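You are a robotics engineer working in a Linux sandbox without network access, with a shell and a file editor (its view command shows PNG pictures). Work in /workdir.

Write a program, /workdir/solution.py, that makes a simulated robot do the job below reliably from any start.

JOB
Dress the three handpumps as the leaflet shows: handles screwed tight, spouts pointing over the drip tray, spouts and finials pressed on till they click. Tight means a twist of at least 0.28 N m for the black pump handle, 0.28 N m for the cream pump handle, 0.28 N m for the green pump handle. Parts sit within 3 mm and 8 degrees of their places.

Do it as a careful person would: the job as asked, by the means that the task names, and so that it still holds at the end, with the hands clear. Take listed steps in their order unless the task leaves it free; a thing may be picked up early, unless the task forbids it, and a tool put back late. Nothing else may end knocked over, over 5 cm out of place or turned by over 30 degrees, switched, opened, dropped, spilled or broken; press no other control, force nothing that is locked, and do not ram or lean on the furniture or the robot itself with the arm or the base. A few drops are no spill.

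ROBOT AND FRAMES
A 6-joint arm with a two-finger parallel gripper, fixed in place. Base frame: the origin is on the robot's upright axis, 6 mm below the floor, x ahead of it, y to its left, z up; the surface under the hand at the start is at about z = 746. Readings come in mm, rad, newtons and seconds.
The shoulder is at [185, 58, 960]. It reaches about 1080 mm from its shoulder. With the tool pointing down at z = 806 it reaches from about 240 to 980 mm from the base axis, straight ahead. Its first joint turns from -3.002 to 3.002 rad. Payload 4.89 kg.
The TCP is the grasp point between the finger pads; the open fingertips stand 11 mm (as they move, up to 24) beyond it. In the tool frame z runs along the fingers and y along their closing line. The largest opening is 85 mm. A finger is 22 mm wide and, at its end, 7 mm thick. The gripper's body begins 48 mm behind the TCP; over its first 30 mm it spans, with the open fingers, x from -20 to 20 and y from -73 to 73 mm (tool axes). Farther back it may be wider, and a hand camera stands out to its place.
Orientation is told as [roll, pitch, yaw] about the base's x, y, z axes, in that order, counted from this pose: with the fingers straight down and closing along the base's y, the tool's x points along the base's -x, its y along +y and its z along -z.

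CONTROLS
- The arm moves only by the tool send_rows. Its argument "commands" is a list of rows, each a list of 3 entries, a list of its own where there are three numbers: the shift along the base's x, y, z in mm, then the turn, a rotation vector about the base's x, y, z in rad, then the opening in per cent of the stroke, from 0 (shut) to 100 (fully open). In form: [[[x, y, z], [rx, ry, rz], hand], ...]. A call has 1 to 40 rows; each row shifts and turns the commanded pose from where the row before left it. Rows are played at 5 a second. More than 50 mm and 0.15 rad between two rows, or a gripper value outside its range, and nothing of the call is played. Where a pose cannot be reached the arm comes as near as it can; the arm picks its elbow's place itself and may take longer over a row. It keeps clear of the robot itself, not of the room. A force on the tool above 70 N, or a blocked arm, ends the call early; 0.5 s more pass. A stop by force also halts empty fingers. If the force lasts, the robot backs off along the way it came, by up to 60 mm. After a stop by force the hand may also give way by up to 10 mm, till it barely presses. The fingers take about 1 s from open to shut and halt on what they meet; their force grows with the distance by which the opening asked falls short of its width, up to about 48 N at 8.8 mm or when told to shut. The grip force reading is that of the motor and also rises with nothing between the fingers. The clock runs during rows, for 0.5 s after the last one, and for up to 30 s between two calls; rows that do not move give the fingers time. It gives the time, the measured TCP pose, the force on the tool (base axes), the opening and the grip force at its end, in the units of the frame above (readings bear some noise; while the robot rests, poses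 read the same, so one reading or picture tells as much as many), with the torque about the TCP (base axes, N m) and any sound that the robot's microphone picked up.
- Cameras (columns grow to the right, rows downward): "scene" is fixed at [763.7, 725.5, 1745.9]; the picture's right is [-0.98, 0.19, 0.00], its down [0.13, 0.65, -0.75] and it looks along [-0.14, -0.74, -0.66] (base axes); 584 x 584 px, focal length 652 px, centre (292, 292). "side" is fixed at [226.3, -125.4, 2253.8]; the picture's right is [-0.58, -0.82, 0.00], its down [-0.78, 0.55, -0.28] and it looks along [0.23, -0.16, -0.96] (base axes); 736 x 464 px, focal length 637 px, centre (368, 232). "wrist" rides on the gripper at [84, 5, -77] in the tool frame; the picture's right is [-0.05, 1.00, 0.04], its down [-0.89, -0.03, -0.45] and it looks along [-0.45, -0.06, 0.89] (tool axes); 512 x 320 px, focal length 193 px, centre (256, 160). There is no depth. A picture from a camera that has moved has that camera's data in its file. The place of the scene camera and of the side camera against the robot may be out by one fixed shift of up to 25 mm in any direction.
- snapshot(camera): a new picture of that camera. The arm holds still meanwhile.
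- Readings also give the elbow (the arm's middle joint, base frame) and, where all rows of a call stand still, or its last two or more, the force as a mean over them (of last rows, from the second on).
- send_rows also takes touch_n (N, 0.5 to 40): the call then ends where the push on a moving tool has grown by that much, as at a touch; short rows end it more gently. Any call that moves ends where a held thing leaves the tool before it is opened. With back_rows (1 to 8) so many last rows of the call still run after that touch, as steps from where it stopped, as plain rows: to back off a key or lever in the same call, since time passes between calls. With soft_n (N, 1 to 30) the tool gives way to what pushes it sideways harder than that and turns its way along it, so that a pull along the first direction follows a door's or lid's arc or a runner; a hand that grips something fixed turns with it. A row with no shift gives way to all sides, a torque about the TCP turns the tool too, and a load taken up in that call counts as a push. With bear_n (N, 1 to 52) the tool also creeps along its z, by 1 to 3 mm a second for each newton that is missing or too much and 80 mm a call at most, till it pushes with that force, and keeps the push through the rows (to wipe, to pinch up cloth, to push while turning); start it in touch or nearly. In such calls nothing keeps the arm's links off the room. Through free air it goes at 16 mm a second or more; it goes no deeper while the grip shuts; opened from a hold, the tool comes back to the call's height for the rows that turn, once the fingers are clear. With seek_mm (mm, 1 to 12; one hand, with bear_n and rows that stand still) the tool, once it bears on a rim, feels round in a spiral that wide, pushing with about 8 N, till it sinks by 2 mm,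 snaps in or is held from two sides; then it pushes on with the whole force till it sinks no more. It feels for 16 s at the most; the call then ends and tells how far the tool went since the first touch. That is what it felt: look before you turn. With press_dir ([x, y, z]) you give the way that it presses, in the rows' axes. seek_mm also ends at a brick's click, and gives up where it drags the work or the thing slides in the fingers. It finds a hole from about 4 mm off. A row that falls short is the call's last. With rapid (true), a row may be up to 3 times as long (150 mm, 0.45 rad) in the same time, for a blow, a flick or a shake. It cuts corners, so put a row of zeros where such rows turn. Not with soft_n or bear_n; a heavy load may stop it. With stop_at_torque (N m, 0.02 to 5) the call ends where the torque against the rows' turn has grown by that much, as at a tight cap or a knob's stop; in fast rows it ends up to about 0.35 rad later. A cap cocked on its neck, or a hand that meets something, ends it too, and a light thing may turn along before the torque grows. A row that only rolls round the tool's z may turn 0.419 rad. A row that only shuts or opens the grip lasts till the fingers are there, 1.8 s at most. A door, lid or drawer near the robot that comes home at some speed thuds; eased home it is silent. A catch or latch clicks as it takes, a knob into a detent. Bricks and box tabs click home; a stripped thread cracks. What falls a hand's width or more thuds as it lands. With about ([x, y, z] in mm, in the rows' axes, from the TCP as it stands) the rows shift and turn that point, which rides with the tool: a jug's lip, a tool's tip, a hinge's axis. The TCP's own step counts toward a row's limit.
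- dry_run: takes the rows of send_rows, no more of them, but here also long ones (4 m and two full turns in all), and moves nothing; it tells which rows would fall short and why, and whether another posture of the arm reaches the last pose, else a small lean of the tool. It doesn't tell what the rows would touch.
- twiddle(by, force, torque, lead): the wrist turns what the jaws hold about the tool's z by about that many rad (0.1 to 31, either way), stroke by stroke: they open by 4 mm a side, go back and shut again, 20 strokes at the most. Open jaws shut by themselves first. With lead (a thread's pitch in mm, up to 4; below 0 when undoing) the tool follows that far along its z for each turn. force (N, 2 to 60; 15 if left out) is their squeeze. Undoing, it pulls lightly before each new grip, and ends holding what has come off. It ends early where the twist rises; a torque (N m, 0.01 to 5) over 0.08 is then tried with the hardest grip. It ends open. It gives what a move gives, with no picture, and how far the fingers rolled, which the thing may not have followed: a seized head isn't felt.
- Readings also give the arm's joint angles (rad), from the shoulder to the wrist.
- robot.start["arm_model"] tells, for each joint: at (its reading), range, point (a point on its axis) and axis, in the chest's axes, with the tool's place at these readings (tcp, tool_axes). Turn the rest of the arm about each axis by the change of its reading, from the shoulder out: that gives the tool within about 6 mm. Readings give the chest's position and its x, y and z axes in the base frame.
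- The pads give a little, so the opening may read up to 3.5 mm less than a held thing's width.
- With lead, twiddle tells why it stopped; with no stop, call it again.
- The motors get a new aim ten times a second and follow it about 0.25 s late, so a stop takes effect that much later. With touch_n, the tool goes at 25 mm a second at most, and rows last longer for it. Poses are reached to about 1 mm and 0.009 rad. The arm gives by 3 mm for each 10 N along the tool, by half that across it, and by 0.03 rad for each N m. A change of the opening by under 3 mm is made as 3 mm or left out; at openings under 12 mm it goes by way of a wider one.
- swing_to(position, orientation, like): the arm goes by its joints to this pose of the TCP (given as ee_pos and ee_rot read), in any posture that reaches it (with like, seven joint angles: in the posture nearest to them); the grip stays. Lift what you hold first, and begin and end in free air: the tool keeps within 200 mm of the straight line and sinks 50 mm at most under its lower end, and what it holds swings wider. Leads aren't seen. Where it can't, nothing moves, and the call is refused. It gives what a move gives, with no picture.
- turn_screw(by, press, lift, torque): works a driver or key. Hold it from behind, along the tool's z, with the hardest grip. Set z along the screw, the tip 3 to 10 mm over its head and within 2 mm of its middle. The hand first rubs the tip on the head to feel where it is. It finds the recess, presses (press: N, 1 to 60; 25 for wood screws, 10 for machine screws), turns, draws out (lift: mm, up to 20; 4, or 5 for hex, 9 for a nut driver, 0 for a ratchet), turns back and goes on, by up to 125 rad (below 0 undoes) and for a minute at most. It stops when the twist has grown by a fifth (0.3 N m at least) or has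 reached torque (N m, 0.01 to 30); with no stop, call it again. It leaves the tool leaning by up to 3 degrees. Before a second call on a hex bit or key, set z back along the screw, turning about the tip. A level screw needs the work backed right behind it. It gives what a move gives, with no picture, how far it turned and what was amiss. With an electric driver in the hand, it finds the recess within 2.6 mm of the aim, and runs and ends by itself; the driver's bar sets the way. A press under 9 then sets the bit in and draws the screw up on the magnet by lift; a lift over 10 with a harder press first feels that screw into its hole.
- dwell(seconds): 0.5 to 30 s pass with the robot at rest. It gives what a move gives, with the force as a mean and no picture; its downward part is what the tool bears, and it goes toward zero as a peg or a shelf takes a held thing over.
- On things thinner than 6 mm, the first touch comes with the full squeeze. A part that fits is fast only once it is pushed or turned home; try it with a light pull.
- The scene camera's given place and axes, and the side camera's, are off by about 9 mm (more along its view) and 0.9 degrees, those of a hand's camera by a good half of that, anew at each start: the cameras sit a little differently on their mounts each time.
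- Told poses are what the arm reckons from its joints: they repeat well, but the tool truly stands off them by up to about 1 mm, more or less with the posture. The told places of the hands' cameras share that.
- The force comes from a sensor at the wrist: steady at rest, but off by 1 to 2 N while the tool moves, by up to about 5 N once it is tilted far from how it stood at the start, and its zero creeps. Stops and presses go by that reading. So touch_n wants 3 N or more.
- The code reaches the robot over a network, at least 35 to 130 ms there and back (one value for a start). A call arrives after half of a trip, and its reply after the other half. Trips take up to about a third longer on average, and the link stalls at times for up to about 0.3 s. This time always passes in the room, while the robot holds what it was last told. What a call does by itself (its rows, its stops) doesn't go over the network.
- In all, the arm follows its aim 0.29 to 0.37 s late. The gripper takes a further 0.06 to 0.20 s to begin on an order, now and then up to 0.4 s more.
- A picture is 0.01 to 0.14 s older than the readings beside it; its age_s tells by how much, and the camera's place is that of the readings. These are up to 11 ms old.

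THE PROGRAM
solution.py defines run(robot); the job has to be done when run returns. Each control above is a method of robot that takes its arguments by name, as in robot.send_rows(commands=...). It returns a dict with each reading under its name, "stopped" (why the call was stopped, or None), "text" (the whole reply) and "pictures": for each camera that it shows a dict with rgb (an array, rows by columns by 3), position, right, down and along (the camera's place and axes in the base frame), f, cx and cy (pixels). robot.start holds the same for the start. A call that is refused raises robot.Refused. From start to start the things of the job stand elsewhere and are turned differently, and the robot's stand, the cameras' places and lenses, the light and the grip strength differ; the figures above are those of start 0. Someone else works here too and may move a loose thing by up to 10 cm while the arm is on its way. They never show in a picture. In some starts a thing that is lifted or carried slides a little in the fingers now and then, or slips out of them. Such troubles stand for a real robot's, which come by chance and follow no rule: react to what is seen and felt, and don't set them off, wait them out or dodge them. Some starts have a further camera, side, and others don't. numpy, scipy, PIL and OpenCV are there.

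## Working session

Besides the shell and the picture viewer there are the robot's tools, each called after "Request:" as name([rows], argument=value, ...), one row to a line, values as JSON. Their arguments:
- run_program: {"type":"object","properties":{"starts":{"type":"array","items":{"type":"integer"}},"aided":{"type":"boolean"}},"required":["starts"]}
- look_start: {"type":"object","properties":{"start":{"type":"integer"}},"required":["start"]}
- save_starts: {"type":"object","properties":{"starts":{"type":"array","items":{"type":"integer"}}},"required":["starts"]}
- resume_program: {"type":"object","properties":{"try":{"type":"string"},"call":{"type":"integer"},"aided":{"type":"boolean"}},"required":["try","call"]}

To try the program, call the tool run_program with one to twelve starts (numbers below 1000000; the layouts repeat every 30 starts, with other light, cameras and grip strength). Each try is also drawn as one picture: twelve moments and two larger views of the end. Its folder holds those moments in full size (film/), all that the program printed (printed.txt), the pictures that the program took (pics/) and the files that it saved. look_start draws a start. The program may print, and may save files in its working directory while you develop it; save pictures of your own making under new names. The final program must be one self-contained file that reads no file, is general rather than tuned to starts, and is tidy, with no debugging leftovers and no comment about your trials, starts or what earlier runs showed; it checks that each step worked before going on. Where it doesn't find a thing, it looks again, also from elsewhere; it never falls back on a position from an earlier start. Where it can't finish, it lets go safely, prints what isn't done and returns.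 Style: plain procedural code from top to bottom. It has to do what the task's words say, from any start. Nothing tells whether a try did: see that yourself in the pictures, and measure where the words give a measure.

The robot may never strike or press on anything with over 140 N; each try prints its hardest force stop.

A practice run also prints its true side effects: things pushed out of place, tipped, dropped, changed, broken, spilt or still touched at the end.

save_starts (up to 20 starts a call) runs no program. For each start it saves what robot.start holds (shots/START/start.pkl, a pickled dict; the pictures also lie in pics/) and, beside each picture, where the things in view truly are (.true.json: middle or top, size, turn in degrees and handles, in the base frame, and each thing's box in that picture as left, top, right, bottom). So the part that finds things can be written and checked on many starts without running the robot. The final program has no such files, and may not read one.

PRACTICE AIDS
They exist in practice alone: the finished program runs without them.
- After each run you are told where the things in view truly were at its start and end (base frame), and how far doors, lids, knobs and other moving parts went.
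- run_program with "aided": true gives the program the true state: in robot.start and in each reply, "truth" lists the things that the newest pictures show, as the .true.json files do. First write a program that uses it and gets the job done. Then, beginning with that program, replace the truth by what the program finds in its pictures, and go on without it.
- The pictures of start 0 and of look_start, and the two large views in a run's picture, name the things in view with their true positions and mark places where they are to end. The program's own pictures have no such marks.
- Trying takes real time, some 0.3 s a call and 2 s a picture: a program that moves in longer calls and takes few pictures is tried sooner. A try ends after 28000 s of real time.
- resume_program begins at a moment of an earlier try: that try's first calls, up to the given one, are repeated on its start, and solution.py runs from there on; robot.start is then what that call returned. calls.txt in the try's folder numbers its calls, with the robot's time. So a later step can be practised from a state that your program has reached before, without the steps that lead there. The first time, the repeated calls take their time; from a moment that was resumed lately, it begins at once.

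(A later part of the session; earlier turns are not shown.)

```bash
cd /workdir && cat src/c_find.py; cat off.py
```

```text
# ---------------------------------------------------------------- finding things

CELL = 3.0


def first(entry):
    return entry[0]


def make_chart(views, low, high):
    """A grid over a part of the table, on which the pictures are laid at one height after another."""
    return dict(views=views, low=np.array(low, float), shape=tuple(((np.array(high) - low) / CELL).astype(int)), layers={}, images={})


def laid_flat(chart, view, image, height):
    back = inverse(camera(view))
    lens = np.array([[view["f"], 0, view["centre"][0]], [0, view["f"], view["centre"][1]], [0, 0, 1]])
    warp = lens @ np.c_[back[:3, :2] * CELL, carry(back, [*chart["low"], height])]
    return cv2.warpPerspective(image, warp, chart["shape"], flags=cv2.INTER_LINEAR | cv2.WARP_INVERSE_MAP)


def layer(chart, height, paint):
    """What the pictures agree on at a height: a paint's likeness or, with no paint, the edges' doubled direction."""
    if (height, paint) not in chart["layers"]:
        total, weights = 0, np.float32(0.1)
        for k, view in enumerate(chart["views"]):
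            eye = camera(view)
            if (k, paint) not in chart["images"]:
                image = likeness(view["rgb"], paint) if paint else view["rgb"]
                chart["images"][k, paint] = cv2.GaussianBlur(image, (0, 0), 0.3 * CELL * view["f"] / (eye[2, 3] - WORLD["table"]))
            if k not in chart["images"]:
                rays = np.dstack([(np.indices(view["free"].shape)[::-1].transpose(1, 2, 0) - view["centre"]) / view["f"], 1 + 0 * view["free"]])
                chart["images"][k] = view["free"] * np.maximum(-unit(rays) @ eye[2, :3], 0).astype(np.float32) ** 4
            flat, weight = (laid_flat(chart, view, chart["images"][key], height) for key in ((k, paint), k))
            if not paint:
                gx, gy = gradients(flat)
                flat = np.stack([gx * gx - gy * gy, 2 * gx * gy]) @ np.ones(3, np.float32)
                flat /= np.hypot(*flat) + 0.06 ** 2
            total, weights = total + flat * weight, weights + weight
        chart["layers"][height, paint] = total / weights
    return chart["layers"][height, paint]


def resting(thing, tilt, lift=0):
    """The thing's pose when it rests with this tilt (a rotation vector in degrees), with its middle over the origin."""
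    rot = turn(np.array(tilt) * DEG)
    centre, low = rot @ thing["shape"]["middle"], (thing["shape"]["corners"] @ rot[2]).min()
    return pose(Z * (WORLD["table"] + lift) - np.r_[centre[:2], low] * size(thing), rot)


def candidates(chart, thing, rest, spins, count):
    """The places and turns at which a resting thing suits the chart best, as (merit, pose)."""
    model, shape, above = dict(thing, pose=rest), thing["shape"], np.array([20, 10, 9000])
    edges, low = shape["edges"][contour(model, above)], skin(model)[:, 2].min()
    edges = edges[~hidden_by(model, above, spot(model, edges[:, :3])) & (np.abs(unit(edges[:, 3:6]) @ rest[2, :3]) < 0.4)]
    edges = thinned(edges[spot(model, edges[:, :3])[:, 2] < low + 90], 70)
    index = thinned(np.flatnonzero((skin(model)[:, 2] < low + 60) & ~hidden_by(model, above, skin(model))), 40)
    points = spot(model, np.vstack([edges[:, :3], shape["inner"][index]]))
    heights = 6 * np.round(points[:, 2] / 6)
    layers = [layer(chart, h, paint) for h, paint in zip(heights, [None] * len(edges) + list(shape["paint"][index]))]
    columns, rows = chart["shape"]
    best, best_spin = np.zeros((2, rows, columns), np.float32)
    for spin in spins:
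        steps = np.round(points @ turn(Z * spin).T / CELL).astype(int)
        doubled = 2 * (heading(rest[:3, :3] @ edges[:, 3:6].T) + spin)
        sums = np.zeros((2, rows * columns), np.float32)
        for k, shift in enumerate(np.clip(steps[:, 1] * columns + steps[:, 0], 1 - rows * columns, rows * columns - 1)):
            target, source = (slice(max(s, 0), rows * columns + min(s, 0)) for s in (-shift, shift))
            if k < len(edges):
                sums[0, target] -= np.float32([np.cos(doubled[k]), np.sin(doubled[k])]) @ layers[k].reshape(2, -1)[:, source]
            else:
                sums[1, target] += layers[k].ravel()[source]
        merit = (sums[0] * sums[1] / max(len(edges) * len(index), 1)).reshape(rows, columns)
        best_spin[merit > best] = spin
        best = np.maximum(best, merit)
    found = []
    for _ in range(count):
        row, column = np.unravel_index(best.argmax(), best.shape)
        found.append((best[row, column], pose([*(chart["low"] + CELL * np.array([column, row])), 0], turn(Z * best_spin[row, column])) @ rest))
        cv2.circle(best, (int(column), int(row)), 5, 0, -1)
    return found


def best_views(views, at, count):
    """The pictures that show a place most closely."""
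    around = at + np.array(list(itertools.product((-20, 0, 20), repeat=3)))
    worth = [len(in_sight(view, around, [])) / np.linalg.norm(camera(view)[:3, 3] - at) ** 2 for view in views]
    return [views[k] for k in np.argsort(worth)[::-1][:count] if worth[k] > 0]


def chart_round(views, at, reach):
    return make_chart(views, at[:2] - reach, at[:2] + reach)


def whole_chart(views):
    eyes = np.array([camera(view)[:2, 3] for view in views])
    return make_chart(views, eyes.min(0) - 420, eyes.max(0) + 420)


def find_plinth(plinth, out, back):
    """Find the plinth, the table's height and the common size in two rows of pictures taken with the hand facing opposite ways."""
    rest, views = resting(plinth, (0, 0, 0)), out + back
    rough = candidates(whole_chart(out), plinth, rest, np.arange(0, 360, 3) * DEG, 1)[0][1]
    at, spins = rough[:3, 3], heading(rough[:3, 0]) + np.arange(-5, 6) * DEG
    chart, tried = chart_round(out, at, 270), []
    for table, scale in itertools.product(WORLD["table"] + np.arange(-24, 25, 6), np.arange(0.88, 1.13, 0.02)):
        WORLD.update(table=table, size=scale)
        tried.append((*candidates(chart, plinth, resting(plinth, (0, 0, 0)), spins, 1)[0], table, scale))
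    _, going, WORLD["table"], WORLD["size"] = max(tried, key=first)
    coming = candidates(chart_round(back, at, 270), plinth, resting(plinth, (0, 0, 0)), spins, 1)[0][1]
    error = np.clip((coming - going)[:3, 3] / 2, -15, 15)
    WORLD["mount"] = pose(error @ camera(best_views(out, at, 1)[0])[:3, :3])
    plinth["pose"] = shifted(going, error)
    calibrate([plinth], views, (6, 5, 5, 4, 4, 3, 3, 5, 4, 3, 2, 2, 1.5))


def take_best(thing, guesses, views):
    thing.update(max(guesses, key=lambda guess: edge_match(guess, views)))


def find_leaflet(leaflet, plinth, views):
    """The leaflet stands behind the plinth: find its foot, then one side, then the other."""
    chart, spins = chart_round(views, spot(plinth, (0, 380, 0)), 400), heading(plinth["pose"][:3, 0]) + np.arange(-25, 26) * DEG
    leaflet["size"] = 0.9
    foot = candidates(chart, leaflet, resting(leaflet, (0, 0, 0)), spins, 1)[0][1]
    guess = dict(leaflet, pose=foot)
    views = [view for view in views if len(outline(guess, view, [])) > 10]
    fit(guess, views, (0, 5, 0, 0, 0, 2), frame=foot)
    take_best(guess, [dict(guess, pose=guess["pose"] @ pose(X * d)) for d in range(-150, 151, 3)], views)
    settle(guess, views)
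    half = leaflet["shape"]["corners"][:, 0].max()
    take_best(leaflet, [dict(guess, size=0.9 + d, pose=guess["pose"] @ pose(X * side * half * d))
                        for side in (-1, 1) for d in np.arange(-0.15, 0.15, 0.005)], views)


def standing_spout(spout, foot, views):
    """How a spout is turned that stands in a hole at this place, as (merit, pose)."""
    near = best_views(views, foot + Z * 80, 5)
    guesses = [dict(spout, pose=pose(foot, turn(Z * spin))) for spin in np.arange(0, 360, 6) * DEG]
    guesses = sorted(guesses, key=lambda guess: -edge_match(guess, near, 4))[:6]
    for guess in guesses:
        fit(guess, near, (1, 1, 1, 3, 3, 6), frame=pose(foot + Z * 9))
    return max(((edge_match(guess, near), guess["pose"]) for guess in guesses), key=first)


def cups(rack):
    return spot(rack, [(x, 0, 14) for x in PUMPS])


def spout_holes(plinth, rack):
    return [*spot(plinth, [(x, 55, 31) for x in PUMPS])] + ([] if rack["pose"] is None else [*cups(rack)])


def find_spouts(spouts, rack, views):
    """The spouts stand in the rack's cups: see which way round the rack stands, and how each spout is turned."""
    options = []
    for at in (rack["pose"], turned(rack["pose"], Z * np.pi, middle(rack))):
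        rack["pose"] = at
        settle(rack, best_views(views, middle(rack), 5))
        found = [standing_spout(spouts[0], foot, views) for foot in cups(rack)]
        options.append((sum(map(first, found)), rack["pose"], found))
    _, rack["pose"], found = max(options, key=first)
    for spout, (merit, at) in zip(spouts, found):
        spout.update(pose=at if merit > 0.35 else None, score=merit)


def overlaps(thing):
    """Whether the thing would lie inside another one."""
    points = spot(thing, thinned(thing["shape"]["inner"], 150))
    near = [t for t in neighbours(thing) if np.linalg.norm(middle(t) - middle(thing)) < t["shape"]["radius"] + thing["shape"]["radius"]]
    return any((depth_in(t, points) > 0).mean() > 0.12 for t in near)


def upright(thing):
    return thing["pose"][2, 2] > 0.97


def settle(thing, views, reaches=(4, 3, 2, 2, 1.5)):
    """Fit a thing at rest: one that stands on the table can only slide and turn."""
    spin = 0 if thing["kind"] in ROUND else 5
    standing = abs(thing["pose"][2, 2]) > 0.9999 and abs(spot(thing, thing["shape"]["corners"])[:, 2].min() - WORLD["table"]) < 0.5
    fit(thing, views, (5, 5, 0, 0, 0, spin) if standing else (5, 5, 5, 4, 4, spin), reaches, pose(middle(thing), thing["pose"][:3, :3]))
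    sunk = WORLD["table"] - 1.5 - spot(thing, thing["shape"]["corners"])[:, 2].min()
    thing.update(pose=shifted(thing["pose"], Z * max(sunk, 0)), views=views)


# The tilts in which things can rest; the first one is the usual one.
TILTS = dict(handle=[(87, 0, 0), (0, 0, 0)], ferrule=[(0, 0, 0), (90, 0, 0)], finial=[(0, 0, 0), (93, 0, 0)],
             collar=[(0, 0, 0), (90, 0, 0), (180, 0, 0)], clip=[(0, 0, 0), (90, 0, 0), (-129, 0, 0)], spout=[(0, 90, 0), (0, -90, 0)])
ROUND = ("collar", "ferrule", "finial", "handle")


def rests_of(thing, disorder):
    """How a thing may rest, on the table or on other things: as usual (0), also on other faces (1), or aslant (2)."""
    tilts = TILTS.get(thing["kind"], [(0, 0, 0)])
    if disorder == 0:
        return [resting(thing, tilts[0], lift) for lift in ((0, 12) if thing["kind"] == "handle" else (0,))]
    if disorder == 2:
        counts = {a: 1 if thing["kind"] in ROUND else round(14 * np.sin(a * DEG)) for a in range(20, 170 if thing["kind"] in TILTS else 30, 20)}
        tilts = [a * turn(Z * 2 * np.pi * k / count) @ X for a, count in counts.items() for k in range(count)]
    rests = [resting(thing, tilt, lift) for tilt in tilts for lift in ((0, 12, 26) if disorder == 1 else (2, 18))]
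    return [rest for rest in rests if middle(dict(thing, pose=rest))[2] < WORLD["table"] + 90]


def exposure(thing):
    """The share of a thing that no other thing hides in the three of its pictures that show it best."""
    points = thinned(skin(thing), 100)
    return np.mean(sorted(len(in_sight(view, points, neighbours(thing))) for view in thing["views"])[-3:] or 0) / len(points)


def offers(things, chart, disorder):
    """The free places that a chart offers for those of the things that are missing."""
    things, guesses = [thing for thing in things if thing["pose"] is None], []
    for thing in {id(t["shape"]): t for t in things}.values():
        for k, rest in enumerate(rests_of(thing, disorder)):
            step = 7 if thing["kind"] in ROUND and abs(rest[2, 2]) > 0.99 else min(6 / thing["shape"]["radius"], 0.3)
            places = candidates(chart, thing, rest, np.arange(0, 2 * np.pi, step), 60)
            free = (guess for guess in (dict(thing, pose=at) for merit, at in places if merit > 0.02) if not overlaps(guess))
            for guess in itertools.islice(free, len(things) + (4, 4, 1)[disorder]):
                if disorder == 2:
                    settle(guess, best_views(chart["views"], middle(guess), 4), (8, 7, 6, 5))
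                guesses.append(dict(guess, prior=0.85 if k and disorder or disorder == 2 else 1))
    return guesses


def credit(guess):
    """How far a guessed place is to be believed. Places that were hinted at have a prior above 1.

    Any other place counts less if it is mostly hidden, or if it looked much the same when the thing still lay elsewhere.
    All count less where a faint find came to nothing; so does a clip whose ring, which tells which way it faces, is not seen.
    """
    worth = match(guess, guess["views"])
    if guess["kind"] == "clip":
        worth *= min(0.5 + paint_match(guess, guess["views"], without=guess["colour"]), 1)
    if guess["prior"] <= 1:
        firsts = [np.linalg.norm(middle(t) - middle(guess)) for t in WORLD["first finds"] if t["shape"] is guess["shape"]]
        if len(firsts) == sum(t["shape"] is guess["shape"] for t in WORLD["things"]) and min(firsts) > 25:
            worth -= 0.6 * max(match(guess, best_views(WORLD["first views"], middle(guess), 5)) - 0.12, 0)
        worth *= min(0.3 + exposure(guess), 1)
    ghosts = sum(np.linalg.norm((middle(guess) - at) * [1, 1, 4]) < 20 for at in WORLD["ghosts"])
    return worth * guess["prior"] * 0.8 ** min(ghosts, 3)


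def assign(things, guesses, views, least):
    """Give each missing thing the best of the guessed places."""
    guesses = [dict(guess) for guess in guesses if any(t["pose"] is None and t["shape"] is guess["shape"] for t in things)]
    for guess in guesses:
        settle(guess, best_views(views, middle(guess), 6))
        guess["score"] = credit(guess)
    for guess in sorted(guesses, key=lambda guess: -guess["score"]):
        wanting = [t for t in things if t["pose"] is None and t["shape"] is guess["shape"]]
        if wanting and guess["score"] > least and not overlaps(guess):
            wanting[0].update(pose=guess["pose"], views=guess["views"], score=guess["score"])
"""offline helpers"""
import pickle,types,time,glob,sys
exec(''.join(open(f).read() for f in sorted(glob.glob('/workdir/src/[a-w]_*.py'))))
np.set_printoptions(suppress=True,precision=2,linewidth=200)
def replay(shot):
    ARM['robot'].snapshot=lambda camera:dict(pictures=dict(wrist=shot['pic']))
    ARM.update(tool=shot['tool'],aim=shot['tool'],width=shot['width']);return snap()
def load(k,run=None):
    f=sorted(glob.glob(f'/workdir/runs/{run or "*"}_start{k}/survey.pkl'))[-1];S=pickle.load(open(f,'rb'))
    g=f.replace('survey','start');st=pickle.load(open(g if glob.glob(g) else f'/workdir/shots/{k}/start.pkl','rb'));ARM['held']=None;learn_arm(types.SimpleNamespace(start=st))
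    WORLD.update({'first finds':[]},table=742.,size=1.,things=[],failed=[],ghosts=[],mount=np.eye(4))
    T={}
    for s in S:
        for t in s.get('truth') or []: T[tuple(t['centre'])]=t
    return [dict(replay(s),id=i) for i,s in enumerate(S)],list(T.values())
def overlay(view,things,z=1):
    im=cv2.resize(view['rgb'],None,fx=z,fy=z,interpolation=cv2.INTER_CUBIC).clip(0,255).astype(np.uint8)
    C=dict(ferrule=(0,255,255),finial=(255,0,255),collar=(0,0,255))
    for t in things:
        if t['pose'] is None: continue
        i=outline(t,view,neighbours(t))
        if len(i):
            p=((project(view,spot(t,t['shape']['edges'][i,:3]))[0]+.5)*z).astype(int);im[p[:,1],p[:,0]]=C.get(t['kind'],(0,255,0))
    return im
def show(ims,cols):
    ims=list(ims)
    h=max(i.shape[0] for i in ims);w=max(i.shape[1] for i in ims)
    ims=[np.pad(i,((0,h-i.shape[0]),(0,w-i.shape[1]),(0,0))) for i in ims]
    while len(ims)%cols: ims.append(ims[0]*0)
    cv2.imwrite('/workdir/v/a.png',np.vstack([np.hstack(ims[k:k+cols]) for k in range(0,len(ims),cols)]).clip(0,255).astype(np.uint8)[...,::-1])
def store(k):
    pickle.dump(({a:b for a,b in WORLD.items() if a not in('things','shapes','seats','first views','first finds')},[dict({a:b for a,b in t.items() if a!='shape'},views=[v['id'] for v in t['views']]) for t in WORLD['things']]),open(f'/workdir/v/world{k}.pkl','wb'))
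def restore(k,tag=''):
    V,T=load(k);w,th=pickle.load(open(f'/workdir/v/world{k}{tag}.pkl','rb'));WORLD.update(w)
    WORLD['things']=[{**make_thing(a['kind'],a['colour']),**a,'views':[V[i] for i in a['views'] if i<len(V)]} for a in th];return V,T
def crop(view,things,at,w,h,z=3):
    im=np.pad(overlay(view,things,z),((999,999),(999,999),(0,0)));p=(project(view,at)[0]*z).astype(int)+999
    return im[p[1]-h//2:p[1]+h//2,p[0]-w//2:p[0]+w//2]
def many(f):
    f=open(f,'rb');out=[]
    try:
        while 1: out.append(pickle.load(f))
    except Exception: return out
RUN={}
def open_run(run):
    if RUN.get('name')!=run:
        d=f'/workdir/runs/{run}';RUN.update(name=run,shots={s['state']['n']:s for s in many(d+'/shots.pkl')},survey=pickle.load(open(d+'/survey.pkl','rb')),start=pickle.load(open(d+'/start.pkl','rb')),views={})
        ARM['held']=None;learn_arm(types.SimpleNamespace(start=RUN['start']))
    return RUN['shots']
def view_of(i):
    if i not in RUN['views']:
        s=RUN['survey'][i] if i<1000 else RUN['shots'][i-1000]
        if i>=1000: s=dict(s,pic=dict(s['pic'],rgb=cv2.imdecode(s['pic']['rgb'],1)))
        keep=dict(ARM);RUN['views'][i]=dict(replay(s),id=i);ARM.update(keep)
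    return RUN['views'][i]
def shot(run,n):
    s=open_run(run)[n];st=s['state'];WORLD.update(st['world'])
    WORLD['things']=[{**make_thing(a['kind'],a['colour']),**a,'views':[view_of(i) for i in a['views']]} for a in st['things']]
    WORLD['first finds']=[make_thing(*a) for a in st.get('firsts',[])];WORLD['first views']=[view_of(i) for i in range(12)];v=view_of(n+1000);ARM.update(st['arm'],tool=s['tool'],width=s['width'])
    return v,None if st['thing'] is None else WORLD['things'][st['thing']],s['truth']
def true_of(t,T):
    c=[q for q in T or [] if q['name'].split()[-1]==t['kind'] and (t['colour'] or '') in q['name'] and np.linalg.norm(middle(t)-q['centre'])<25]
    return c[0] if c else None
```

```bash
cd /workdir && cat src/b_fit.py; sed -n '/^def snap/,/^def /p' src/d_arm.py; sed -n '/^def mask_hand/,/^def /p' src/d_arm.py; ls -la runs/046_start109 runs/046_start112; cat /sys/fs/cgroup/memory.max /sys/fs/cgroup/memory.events /sys/fs/cgroup/memory.peak 2>/dev/null; dmesg 2>/dev/null | tail; df -h /workdir
```

```text
# ---------------------------------------------------------------- fitting outlines to pictures

WORLD = dict(table=0.0, size=1.0, things=[], shapes={}, failed=[], ghosts=[], sweeps=0, mount=np.eye(4), grey=np.ones(3))

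# The logarithms of red over green, of green over blue and of the brightness; then how widely each of them varies.
PAINTS = dict(brass=(0.25, 0.85, 4.5, 0.14, 0.4, 0.9), wood=(0.42, 0.6, 4.8, 0.13, 0.25, 0.5),
              varnish=(0.37, 0.3, 4.2, 0.18, 0.45, 0.45), steel=(0, 0, 5.0, 0.08, 0.1, 0.7), paper=(0, 0, 5.45, 0.08, 0.1, 0.2),
              black=(0, 0, 3.8, 0.1, 0.12, 0.55), cream=(0.02, 0.1, 5.3, 0.06, 0.08, 0.3), green=(-0.7, 0.45, 4.2, 0.35, 0.3, 0.7),
              red=(1.0, 0, 4.2, 0.35, 0.3, 0.7), blue=(-0.4, -0.6, 4.2, 0.3, 0.3, 0.7), yellow=(0.15, 1.1, 4.7, 0.15, 0.4, 0.6))


def make_thing(kind, colour=None, at=None):
    if (kind, colour) not in WORLD["shapes"]:
        WORLD["shapes"][kind, colour] = make_shape(kind, colour)
    return dict(kind=kind, colour=colour, shape=WORLD["shapes"][kind, colour], pose=at, views=[],
                score=1.0, felt=False, clicked=False, presses=0, doubts=0)


def name(thing):
    return " ".join(filter(None, (thing["colour"], thing["kind"])))


def size(thing):
    """All things but the leaflet are larger or smaller by one common factor."""
    return thing.get("size", WORLD["size"])


def spot(thing, points):
    """Points of a thing's nominal shape in the base frame."""
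    return carry(thing["pose"], np.asarray(points) * size(thing))


def middle(thing):
    return spot(thing, thing["shape"]["middle"])


def skin(thing):
    return spot(thing, thing["shape"]["skin"])


def neighbours(thing):
    return [t for t in WORLD["things"] if t is not thing and t["pose"] is not None]


def depth_in(thing, points):
    """How deep the points lie in a thing; below zero outside it."""
    shape = thing["shape"]
    local = carry(inverse(thing["pose"]), points) / size(thing)
    return -np.maximum.reduceat(shape["planes"][:, :3] @ local.T + shape["planes"][:, 3:], shape["first"]).min(0)


def camera(view):
    return view["told"] @ WORLD["mount"]


def project(view, points):
    """Pixels and depths of points."""
    local = carry(inverse(camera(view)), points)
    return local[..., :2] * (view["f"] / np.maximum(local[..., 2:], 1.0)) + view["centre"], local[..., 2]


def sample(image, pixels):
    """Values of an image at a grid of pixels; zero outside."""
    return cv2.remap(image, np.clip(pixels, -9, 9999).astype(np.float32), None, cv2.INTER_LINEAR)


def gradients(rgb):
    """Slopes of brightness and of two hues, relative to the light there."""
    mixed = rgb @ np.array([[0.3, 0.9, -0.55], [0.55, 0, 1.1], [0.15, -0.9, -0.55]], np.float32)
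    mixed = cv2.GaussianBlur(mixed, (0, 0), 0.6)
    light = 8 * (cv2.blur(mixed[..., 0], (19, 19))[..., None] + 30)
    return cv2.Sobel(mixed, -1, 1, 0) / light, cv2.Sobel(mixed, -1, 0, 1) / light


def make_view(picture):
    axes = Rotation.from_matrix(np.stack([picture["right"], picture["down"], picture["along"]], 1)).as_matrix()
    rgb = np.asarray(picture["rgb"], np.float32)
    return dict(rgb=rgb, slopes=gradients(rgb), told=pose(picture["position"], axes), f=picture["f"],
                centre=np.array([picture["cx"], picture["cy"]]) - 0.5)


def likeness(rgb, paint):
    """How well colours suit a paint, from 0 to 1."""
    if paint == "hole":
        return 1 - likeness(rgb, "brass")
    tones = np.log(rgb / WORLD["grey"] + 8) @ np.array([[1, 0, 1 / 3], [-1, 1, 1 / 3], [0, -1, 1 / 3]])
    off = (((tones - PAINTS[paint][:3]) / PAINTS[paint][3:]) ** 2).sum(-1)
    return (1 / (1 + (off / 4) ** 3)).astype(np.float32)


def hidden_by(thing, eye, points):
    """Which points the thing hides from the eye."""
    back, shape = inverse(thing["pose"]), thing["shape"]
    eye, points = carry(back, eye) / size(thing), carry(back, points) / size(thing)
    normals = shape["planes"][:, :3]
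    rate = normals @ (points - eye).T.astype(np.float32) + np.float32(1e-6)
    t = -(normals @ eye + shape["planes"][:, 3] + 0.3).astype(np.float32)[:, None] / rate
    enter = np.maximum.reduceat(np.where(rate < 0, t, 0), shape["first"])
    leave = np.minimum.reduceat(np.where(rate > 0, t, 1), shape["first"])
    return (np.maximum(enter, 0) < np.minimum(leave, 1)).any(0)


def in_sight(view, points, things):
    """Indices of the points that a picture shows, with these things in the way."""
    eye = camera(view)[:3, 3]
    pixels, depth = project(view, points)
    index = np.flatnonzero((sample(view["free"], pixels[None])[0] > 0.99) & (depth > 10))
    rays = unit(points - eye)
    for thing in things:
        to = middle(thing) - eye
        near = index[to @ to - (rays[index] @ to) ** 2 < (thing["shape"]["radius"] * size(thing)) ** 2]
        if len(near):
            index = np.setdiff1d(index, near[hidden_by(thing, eye, points[near])], assume_unique=True)
    return index


def contour(thing, eye):
    """Indices of the edge samples that bound the thing, or are creases, as seen from the eye."""
    edges = thing["shape"]["edges"]
    sight = carry(inverse(thing["pose"]), eye) / size(thing) - edges[:, :3]
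    a, b = (sight * edges[:, 6:9]).sum(1) > 0, (sight * edges[:, 9:12]).sum(1) > 0
    return np.flatnonzero((a != b) | (a & b & (edges[:, 12] > 0)))


def outline(thing, view, others):
    """Indices of the thing's edge samples that a picture should show."""
    index = contour(thing, camera(view)[:3, 3])
    return index[in_sight(view, spot(thing, thing["shape"]["edges"][index, :3]), [thing] + others)]


def slopes_for(thing, view):
    """From afar a finial's gleam outshines its outline, so there the picture's brass is first painted over with one plain tone."""
    if thing["kind"] != "finial" or project(view, middle(thing))[1] < 230:
        return view["slopes"]
    if "plain slopes" not in view:
        cover = 0.8 * likeness(view["rgb"], "brass")[..., None]
        view["plain slopes"] = gradients(np.float32(view["rgb"] + cover * (WORLD["grey"] * (135, 95, 30) - view["rgb"])))
    return view["plain slopes"]


def edge_offsets(thing, view, index, reach):
    """For outline samples: the points, how their pixels move with them, the way to the nearest edge, its clarity, their weight.

    Close to the camera a millimetre counts as one pixel, as the shapes are no truer than that.
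    """
    edges = thing["shape"]["edges"][index]
    points = spot(thing, edges[:, :3])
    pixels, depth = project(view, points)
    zoom = np.clip(view["f"] / depth, 1, 3)[:, None]
    along = project(view, spot(thing, edges[:, :3] + edges[:, 3:6]))[0] - pixels
    normal = unit(along)[:, ::-1] * [1, -1]
    steps = np.arange(-int(2 * reach) - 2, int(2 * reach) + 3) / 2
    gx, gy = (sample(image, pixels[:, None] + steps[:, None] * (normal * zoom)[:, None]) for image in slopes_for(thing, view))
    nx, ny = normal[:, 0, None, None].astype(np.float32), normal[:, 1, None, None].astype(np.float32)
    across = np.linalg.norm(gx * nx + gy * ny, axis=2)
    clear = np.maximum(across - np.linalg.norm(gx * ny - gy * nx, axis=2), 0)
    peak = (across[:, 1:-1] >= across[:, :-2]) & (across[:, 1:-1] > across[:, 2:])
    merit = peak * np.sqrt(clear[:, 1:-1]) * np.exp(-(steps[1:-1] / reach) ** 2)
    rows, best = np.arange(len(index)), merit.argmax(1) + 1
    low, top, high = across[rows, best - 1], across[rows, best], across[rows, best + 1]
    offset = steps[best] + np.clip(0.25 * (high - low) / np.maximum(2 * top - low - high, 1e-6), -0.3, 0.3)
    clarity = clear[rows, best] ** 2 * peak[rows, best - 1]
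    slant = -(normal * (pixels - view["centre"])).sum(1)
    slope = (np.c_[normal * view["f"], slant] / depth[:, None] / zoom) @ camera(view)[:3, :3].T
    return points, slope, offset, clarity / (clarity + 0.04 ** 2), np.minimum(np.linalg.norm(along / zoom ** 2, axis=1), 3)


def robust_step(jacobian, offset, weight, scale, sigma, so_far):
    """A least-squares step that discounts outliers and stays within about sigma of where the fit began."""
    step = np.zeros(len(sigma))
    for _ in range(4):
        w = weight / (1 + ((offset - jacobian @ step) / scale) ** 2)
        step = np.linalg.solve(jacobian.T @ (jacobian * w[:, None]) + np.diag(sigma ** -2),
                               jacobian.T @ (w * offset) - so_far / sigma ** 2)
    return step


def fit(thing, views, slack, reaches=(5, 4, 3, 2, 1.5), frame=None):
    """Move a thing till its outline lies on the pictures' edges. Slack is (mm, mm, mm, deg, deg, deg) in the frame's axes."""
    frame = pose(middle(thing)) if frame is None else frame
    axes, centre, begin = frame[:3, :3], frame[:3, 3], thing["pose"]
    sigma, moved = np.maximum(slack, 1e-3) * [1, 1, 1, DEG, DEG, DEG], np.zeros(6)
    for n, reach in enumerate(reaches):
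        if n % 3 == 0:
            shown = [(view, outline(thing, view, neighbours(thing))) for view in views]
        found = [edge_offsets(thing, view, index, reach) for view, index in shown if len(index) > 4]
        if not found:
            return
        points, slope, offset, clarity, length = (np.concatenate(a) for a in zip(*found))
        jacobian = np.c_[slope @ axes, np.cross(points - centre - axes @ moved[:3], slope) @ axes]
        moved += robust_step(jacobian, offset, clarity * length / reach, reach / 3, sigma, moved)
        thing["pose"] = shifted(turned(begin, axes @ moved[3:], centre), axes @ moved[:3])


def calibrate(things, views, reaches):
    """Fit the camera's seat on the hand, the table's height, the common size and the places of standing things together."""
    sigma = np.array([4, 4, 10, 0.008, 0.008, 0.008, 10, 0.05] + [10, 10, 0.1] * len(things))
    for reach in reaches:
        rows = []
        for (k, thing), view in itertools.product(enumerate(things), views):
            index, eye = outline(thing, view, neighbours(thing)), camera(view)
            if len(index) > 4:
                points, slope, offset, clarity, length = edge_offsets(thing, view, index, reach)
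                arm, own = points - thing["pose"][:3, 3], np.zeros((len(index), 3 * len(things)))
                own[:, 3 * k:3 * k + 3] = np.c_[slope[:, :2], np.cross(arm, slope)[:, 2]]
                rows.append(np.c_[offset, clarity * length / reach, -slope @ eye[:3, :3], np.cross(slope, points - eye[:3, 3]) @ eye[:3, :3],
                                  slope[:, 2], (slope * arm).sum(1), own])
        rows = np.vstack(rows)
        so_far = np.r_[WORLD["mount"][:3, 3], turn_between(pose(), WORLD["mount"]), np.zeros(len(sigma) - 6)]
        step = robust_step(rows[:, 2:], rows[:, 0], rows[:, 1] / 50, reach / 3, sigma, so_far)
        WORLD.update(mount=WORLD["mount"] @ pose(step[:3], turn(step[3:6])), table=WORLD["table"] + step[6], size=WORLD["size"] * (1 + step[7]))
        for thing, (dx, dy, spin) in zip(things, step[8:].reshape(-1, 3)):
            thing["pose"] = shifted(turned(thing["pose"], Z * spin, thing["pose"][:3, 3]), [dx, dy, step[6]])


def thinned(rows, count):
    """An even choice of at most so many rows."""
    return rows[np.unique((np.arange(count) * 0.618034 % 1 * len(rows)).astype(int))] if len(rows) > count else rows


def edge_match(thing, views, reach=2, unseen=0.0):
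    """The share of the thing's outline that lies on an edge; it tends to the last argument where little of it is in sight."""
    good = total = 0.0
    for view in views:
        index = outline(thing, view, neighbours(thing))
        if len(index) > 4:
            _, _, offset, clarity, length = edge_offsets(thing, view, index, reach)
            good += (length * clarity * np.exp(-(offset / (0.6 * reach)) ** 2)).sum()
            total += length.sum()
    return (good + 25 * unseen) / (total + 25)


def paint_match(thing, views, unseen=0.0, without=""):
    """The share of the thing's surface that has the right colour; one paint may be left out."""
    shape, good, total = thing["shape"], 0.0, 0
    chosen = thinned(np.flatnonzero(shape["paint"] != without), 200)
    for view in views:
        index = chosen[in_sight(view, spot(thing, shape["skin"][chosen]), [thing] + neighbours(thing))]
        for paint in set(shape["paint"][index]):
            points = spot(thing, shape["inner"][index[shape["paint"][index] == paint]])
            good += likeness(sample(view["rgb"], project(view, points)[0][None]), paint).sum()
        total += len(index)
    return (good + 5 * unseen) / (total + 5)


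def bore_match(thing, views):
    """Ferrules and finials have much the same outline, but only a ferrule is dark in the middle of its top."""
    if thing["kind"] not in ("ferrule", "finial"):
        return 1
    points, shades = spot(thing, np.vstack([28 * Z, lathe(None, [(8.5, 21)])[1][::3]])), []
    for view in views:
        facing = unit(camera(view)[:3, 3] - points[0]) @ thing["pose"][:3, 2]
        if facing > 0.65 and len(in_sight(view, points, neighbours(thing))) == len(points):
            light = sample(view["rgb"], project(view, points)[0][None])[0].sum(1) + 1
            shades.append(light[0] / np.median(light[1:]))
    return np.interp(np.median(shades or [0.55]), (0.37, 0.55, 0.82), (1, 1, 0.5) if thing["kind"] == "ferrule" else (0.5, 1, 1))


def match(thing, views, reach=2):
    return edge_match(thing, views, reach) * np.sqrt(paint_match(thing, views)) * bore_match(thing, views)


def support(thing, views):
    """How well pictures bear out a place that the thing is believed to have. What they do not show does not speak against it."""
    return edge_match(thing, views, 3, 0.6) * (0.6 + 0.4 * paint_match(thing, views, 0.6)) * bore_match(thing, views)
def snap():
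    """A picture from the hand's camera."""
    view = make_view(ARM["robot"].snapshot(camera="wrist")["pictures"]["wrist"])
    view["hand"] = carry(ARM["tool"], hand_corners(ARM["width"])[:6].reshape(-1, 8, 3))
    mask_hand(view)
    return view
def mask_hand(view):
    """Mark the pixels of a picture that are free of the hand and of the picture's rim."""
    mask = np.pad(np.zeros(np.array(view["rgb"].shape[:2]) - 2, np.uint8), 1, constant_values=1)
    for pixels in project(view, view["hand"])[0]:
        cv2.fillConvexPoly(mask, cv2.convexHull(pixels.round().astype(np.int32)), 1)
    view["free"] = np.float32(1 - cv2.dilate(mask, np.ones((7, 7))))


def snap():
runs/046_start109:
total 14004
drwxr-xr-x   4 agent agent    4096 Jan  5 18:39 .
drwxr-xr-x 159 agent agent    4096 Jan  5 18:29 ..
-rw-r--r--   1 agent agent    1700 Jan  1  1970 calls.txt
-rw-r--r--   1 agent agent    7091 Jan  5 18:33 fills.pkl
drwxr-xr-x   2 agent agent    4096 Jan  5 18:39 film
-rw-r--r--   1 agent agent 1259004 Jan  1  1970 film.png
-rw-r--r--   1 agent agent    6645 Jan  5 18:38 log.txt
drwxr-xr-x   2 agent agent    4096 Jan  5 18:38 pics
-rw-r--r--   1 agent agent      48 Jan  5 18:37 printed.txt
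-rw-r--r--   1 agent agent 1970291 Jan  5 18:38 shots.pkl
-rw-r--r--   1 agent agent  105372 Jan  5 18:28 solution.py
-rw-r--r--   1 agent agent 2544326 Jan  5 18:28 start.pkl
-rw-r--r--   1 agent agent 8404632 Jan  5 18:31 survey.pkl

runs/046_start112:
total 21596
drwxr-xr-x   4 agent agent    4096 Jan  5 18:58 .
drwxr-xr-x 159 agent agent    4096 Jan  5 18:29 ..
-rw-r--r--   1 agent agent   10992 Jan  1  1970 calls.txt
-rw-r--r--   1 agent agent  127682 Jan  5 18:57 fills.pkl
drwxr-xr-x   2 agent agent    4096 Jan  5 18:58 film
-rw-r--r--   1 agent agent 1331362 Jan  1  1970 film.png
-rw-r--r--   1 agent agent   63819 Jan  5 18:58 log.txt
drwxr-xr-x   2 agent agent   12288 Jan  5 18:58 pics
-rw-r--r--   1 agent agent     302 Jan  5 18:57 printed.txt
-rw-r--r--   1 agent agent 9465978 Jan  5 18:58 shots.pkl
-rw-r--r--   1 agent agent  105372 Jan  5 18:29 solution.py
-rw-r--r--   1 agent agent 2544332 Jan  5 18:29 start.pkl
-rw-r--r--   1 agent agent 8404632 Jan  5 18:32 survey.pkl
Filesystem      Size  Used Avail Use% Mounted on
/dev/vda        252G  9.2G   72G  12% /
```

```bash
cd /workdir && export OMP_NUM_THREADS=1 OPENBLAS_NUM_THREADS=1; head -22 src/a_shapes.py; grep -n '"rgb"\|"free"\|"slopes"' src/*.py | grep -v b_fit; cat t32.py
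```

```text
"""Dress the three handpumps as the leaflet shows.

Every thing is a set of convex solids whose outline is fitted to the hand camera's pictures.
Grips and paths are chosen against these models. Lengths are in mm, poses are 4 x 4 matrices.
"""
import itertools

import cv2
import numpy as np
from scipy.spatial import ConvexHull, cKDTree
from scipy.spatial.transform import Rotation

X, Y, Z = np.eye(3)
DEG = np.pi / 180
PUMPS = (-110, 0, 110)
PEGS = (-95, 0, 95)


# ---------------------------------------------------------------- poses

def unit(v):
    return v / (np.linalg.norm(v, axis=-1, keepdims=True) + 1e-12)
src/c_find.py:31:                image = likeness(view["rgb"], paint) if paint else view["rgb"]
src/c_find.py:34:                rays = np.dstack([(np.indices(view["free"].shape)[::-1].transpose(1, 2, 0) - view["centre"]) / view["f"], 1 + 0 * view["free"]])
src/c_find.py:35:                chart["images"][k] = view["free"] * np.maximum(-unit(rays) @ eye[2, :3], 0).astype(np.float32) ** 4
src/d_arm.py:183:    mask = np.pad(np.zeros(np.array(view["rgb"].shape[:2]) - 2, np.uint8), 1, constant_values=1)
src/d_arm.py:186:    view["free"] = np.float32(1 - cv2.dilate(mask, np.ones((7, 7))))
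src/f_survey.py:31:    masked = np.array([view["rgb"][views[0]["free"] == 0] for view in views])
src/f_survey.py:175:        rgb, seen = sample(view["rgb"], pixels), sample(view["free"], pixels)
"""whole survey offline vs truth: t32.py part nparts"""
from off import *
import os,off
runs={}
for f in sorted(glob.glob('runs/0[2-9]*_start*/survey.pkl')):
    d=f.split('/')[1]
    if int(d[:3])>=24 and os.path.exists(f.replace('survey','start')): runs[int(d.split('start')[1])]=d[:3]
ks=sorted(runs)[int(sys.argv[1])::int(sys.argv[2])] if sys.argv[1]!='k' else [int(a) for a in sys.argv[2:]]
for k in ks:
    V,T=load(k,runs[k]);t00=time.time();V=V[12:] if len(V)>28 and camera(V[12])[2,3]>1150 else V;WORLD.update(table=TABLE);out,back=V[:7],V[7:12]
    if len(V)<17: print(k,'short',len(V));continue
    P=find_everything(out,back)[0];t0=WORLD['table'];it=iter(V[12:17])
    off.picture_of=lambda *a:[next(it)]
    try: measure_closely(P,out+back)
    except RuntimeError as e: print(k,e)
    tz=np.mean([q['foot_top_z'][0] for q in T if 'handle' not in q['name'].split()[-1] and 'spout' not in q['name']])
    E={}
    for t in WORLD['things']:
        q=t['pose'] is not None and t['kind'] in('tray','grid','collar','ferrule','finial','handle') and true_of(t,T)
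        if q: E[t['kind']]=max(E.get(t['kind'],0),np.linalg.norm((middle(t)-q['centre'])[:2]))
    print(k,'first %.1f table err %.1f'%(t0-tz,WORLD['table']-tz),'close %.2f min %.2f'%(edge_match(P,V[12:17]),min(edge_match(P,[v]) for v in V[12:17])),WORLD['mount'][:3,3].round(),' '.join('%s %.1f'%(a[:3],b) for a,b in E.items()),[name(t) for t in missing()] or '','low',[(name(t),round(float(t['score']),2)) for t in neighbours(None) if t.get('score',1)<.4] or '','%.0fs'%(time.time()-t00),flush=True)
```

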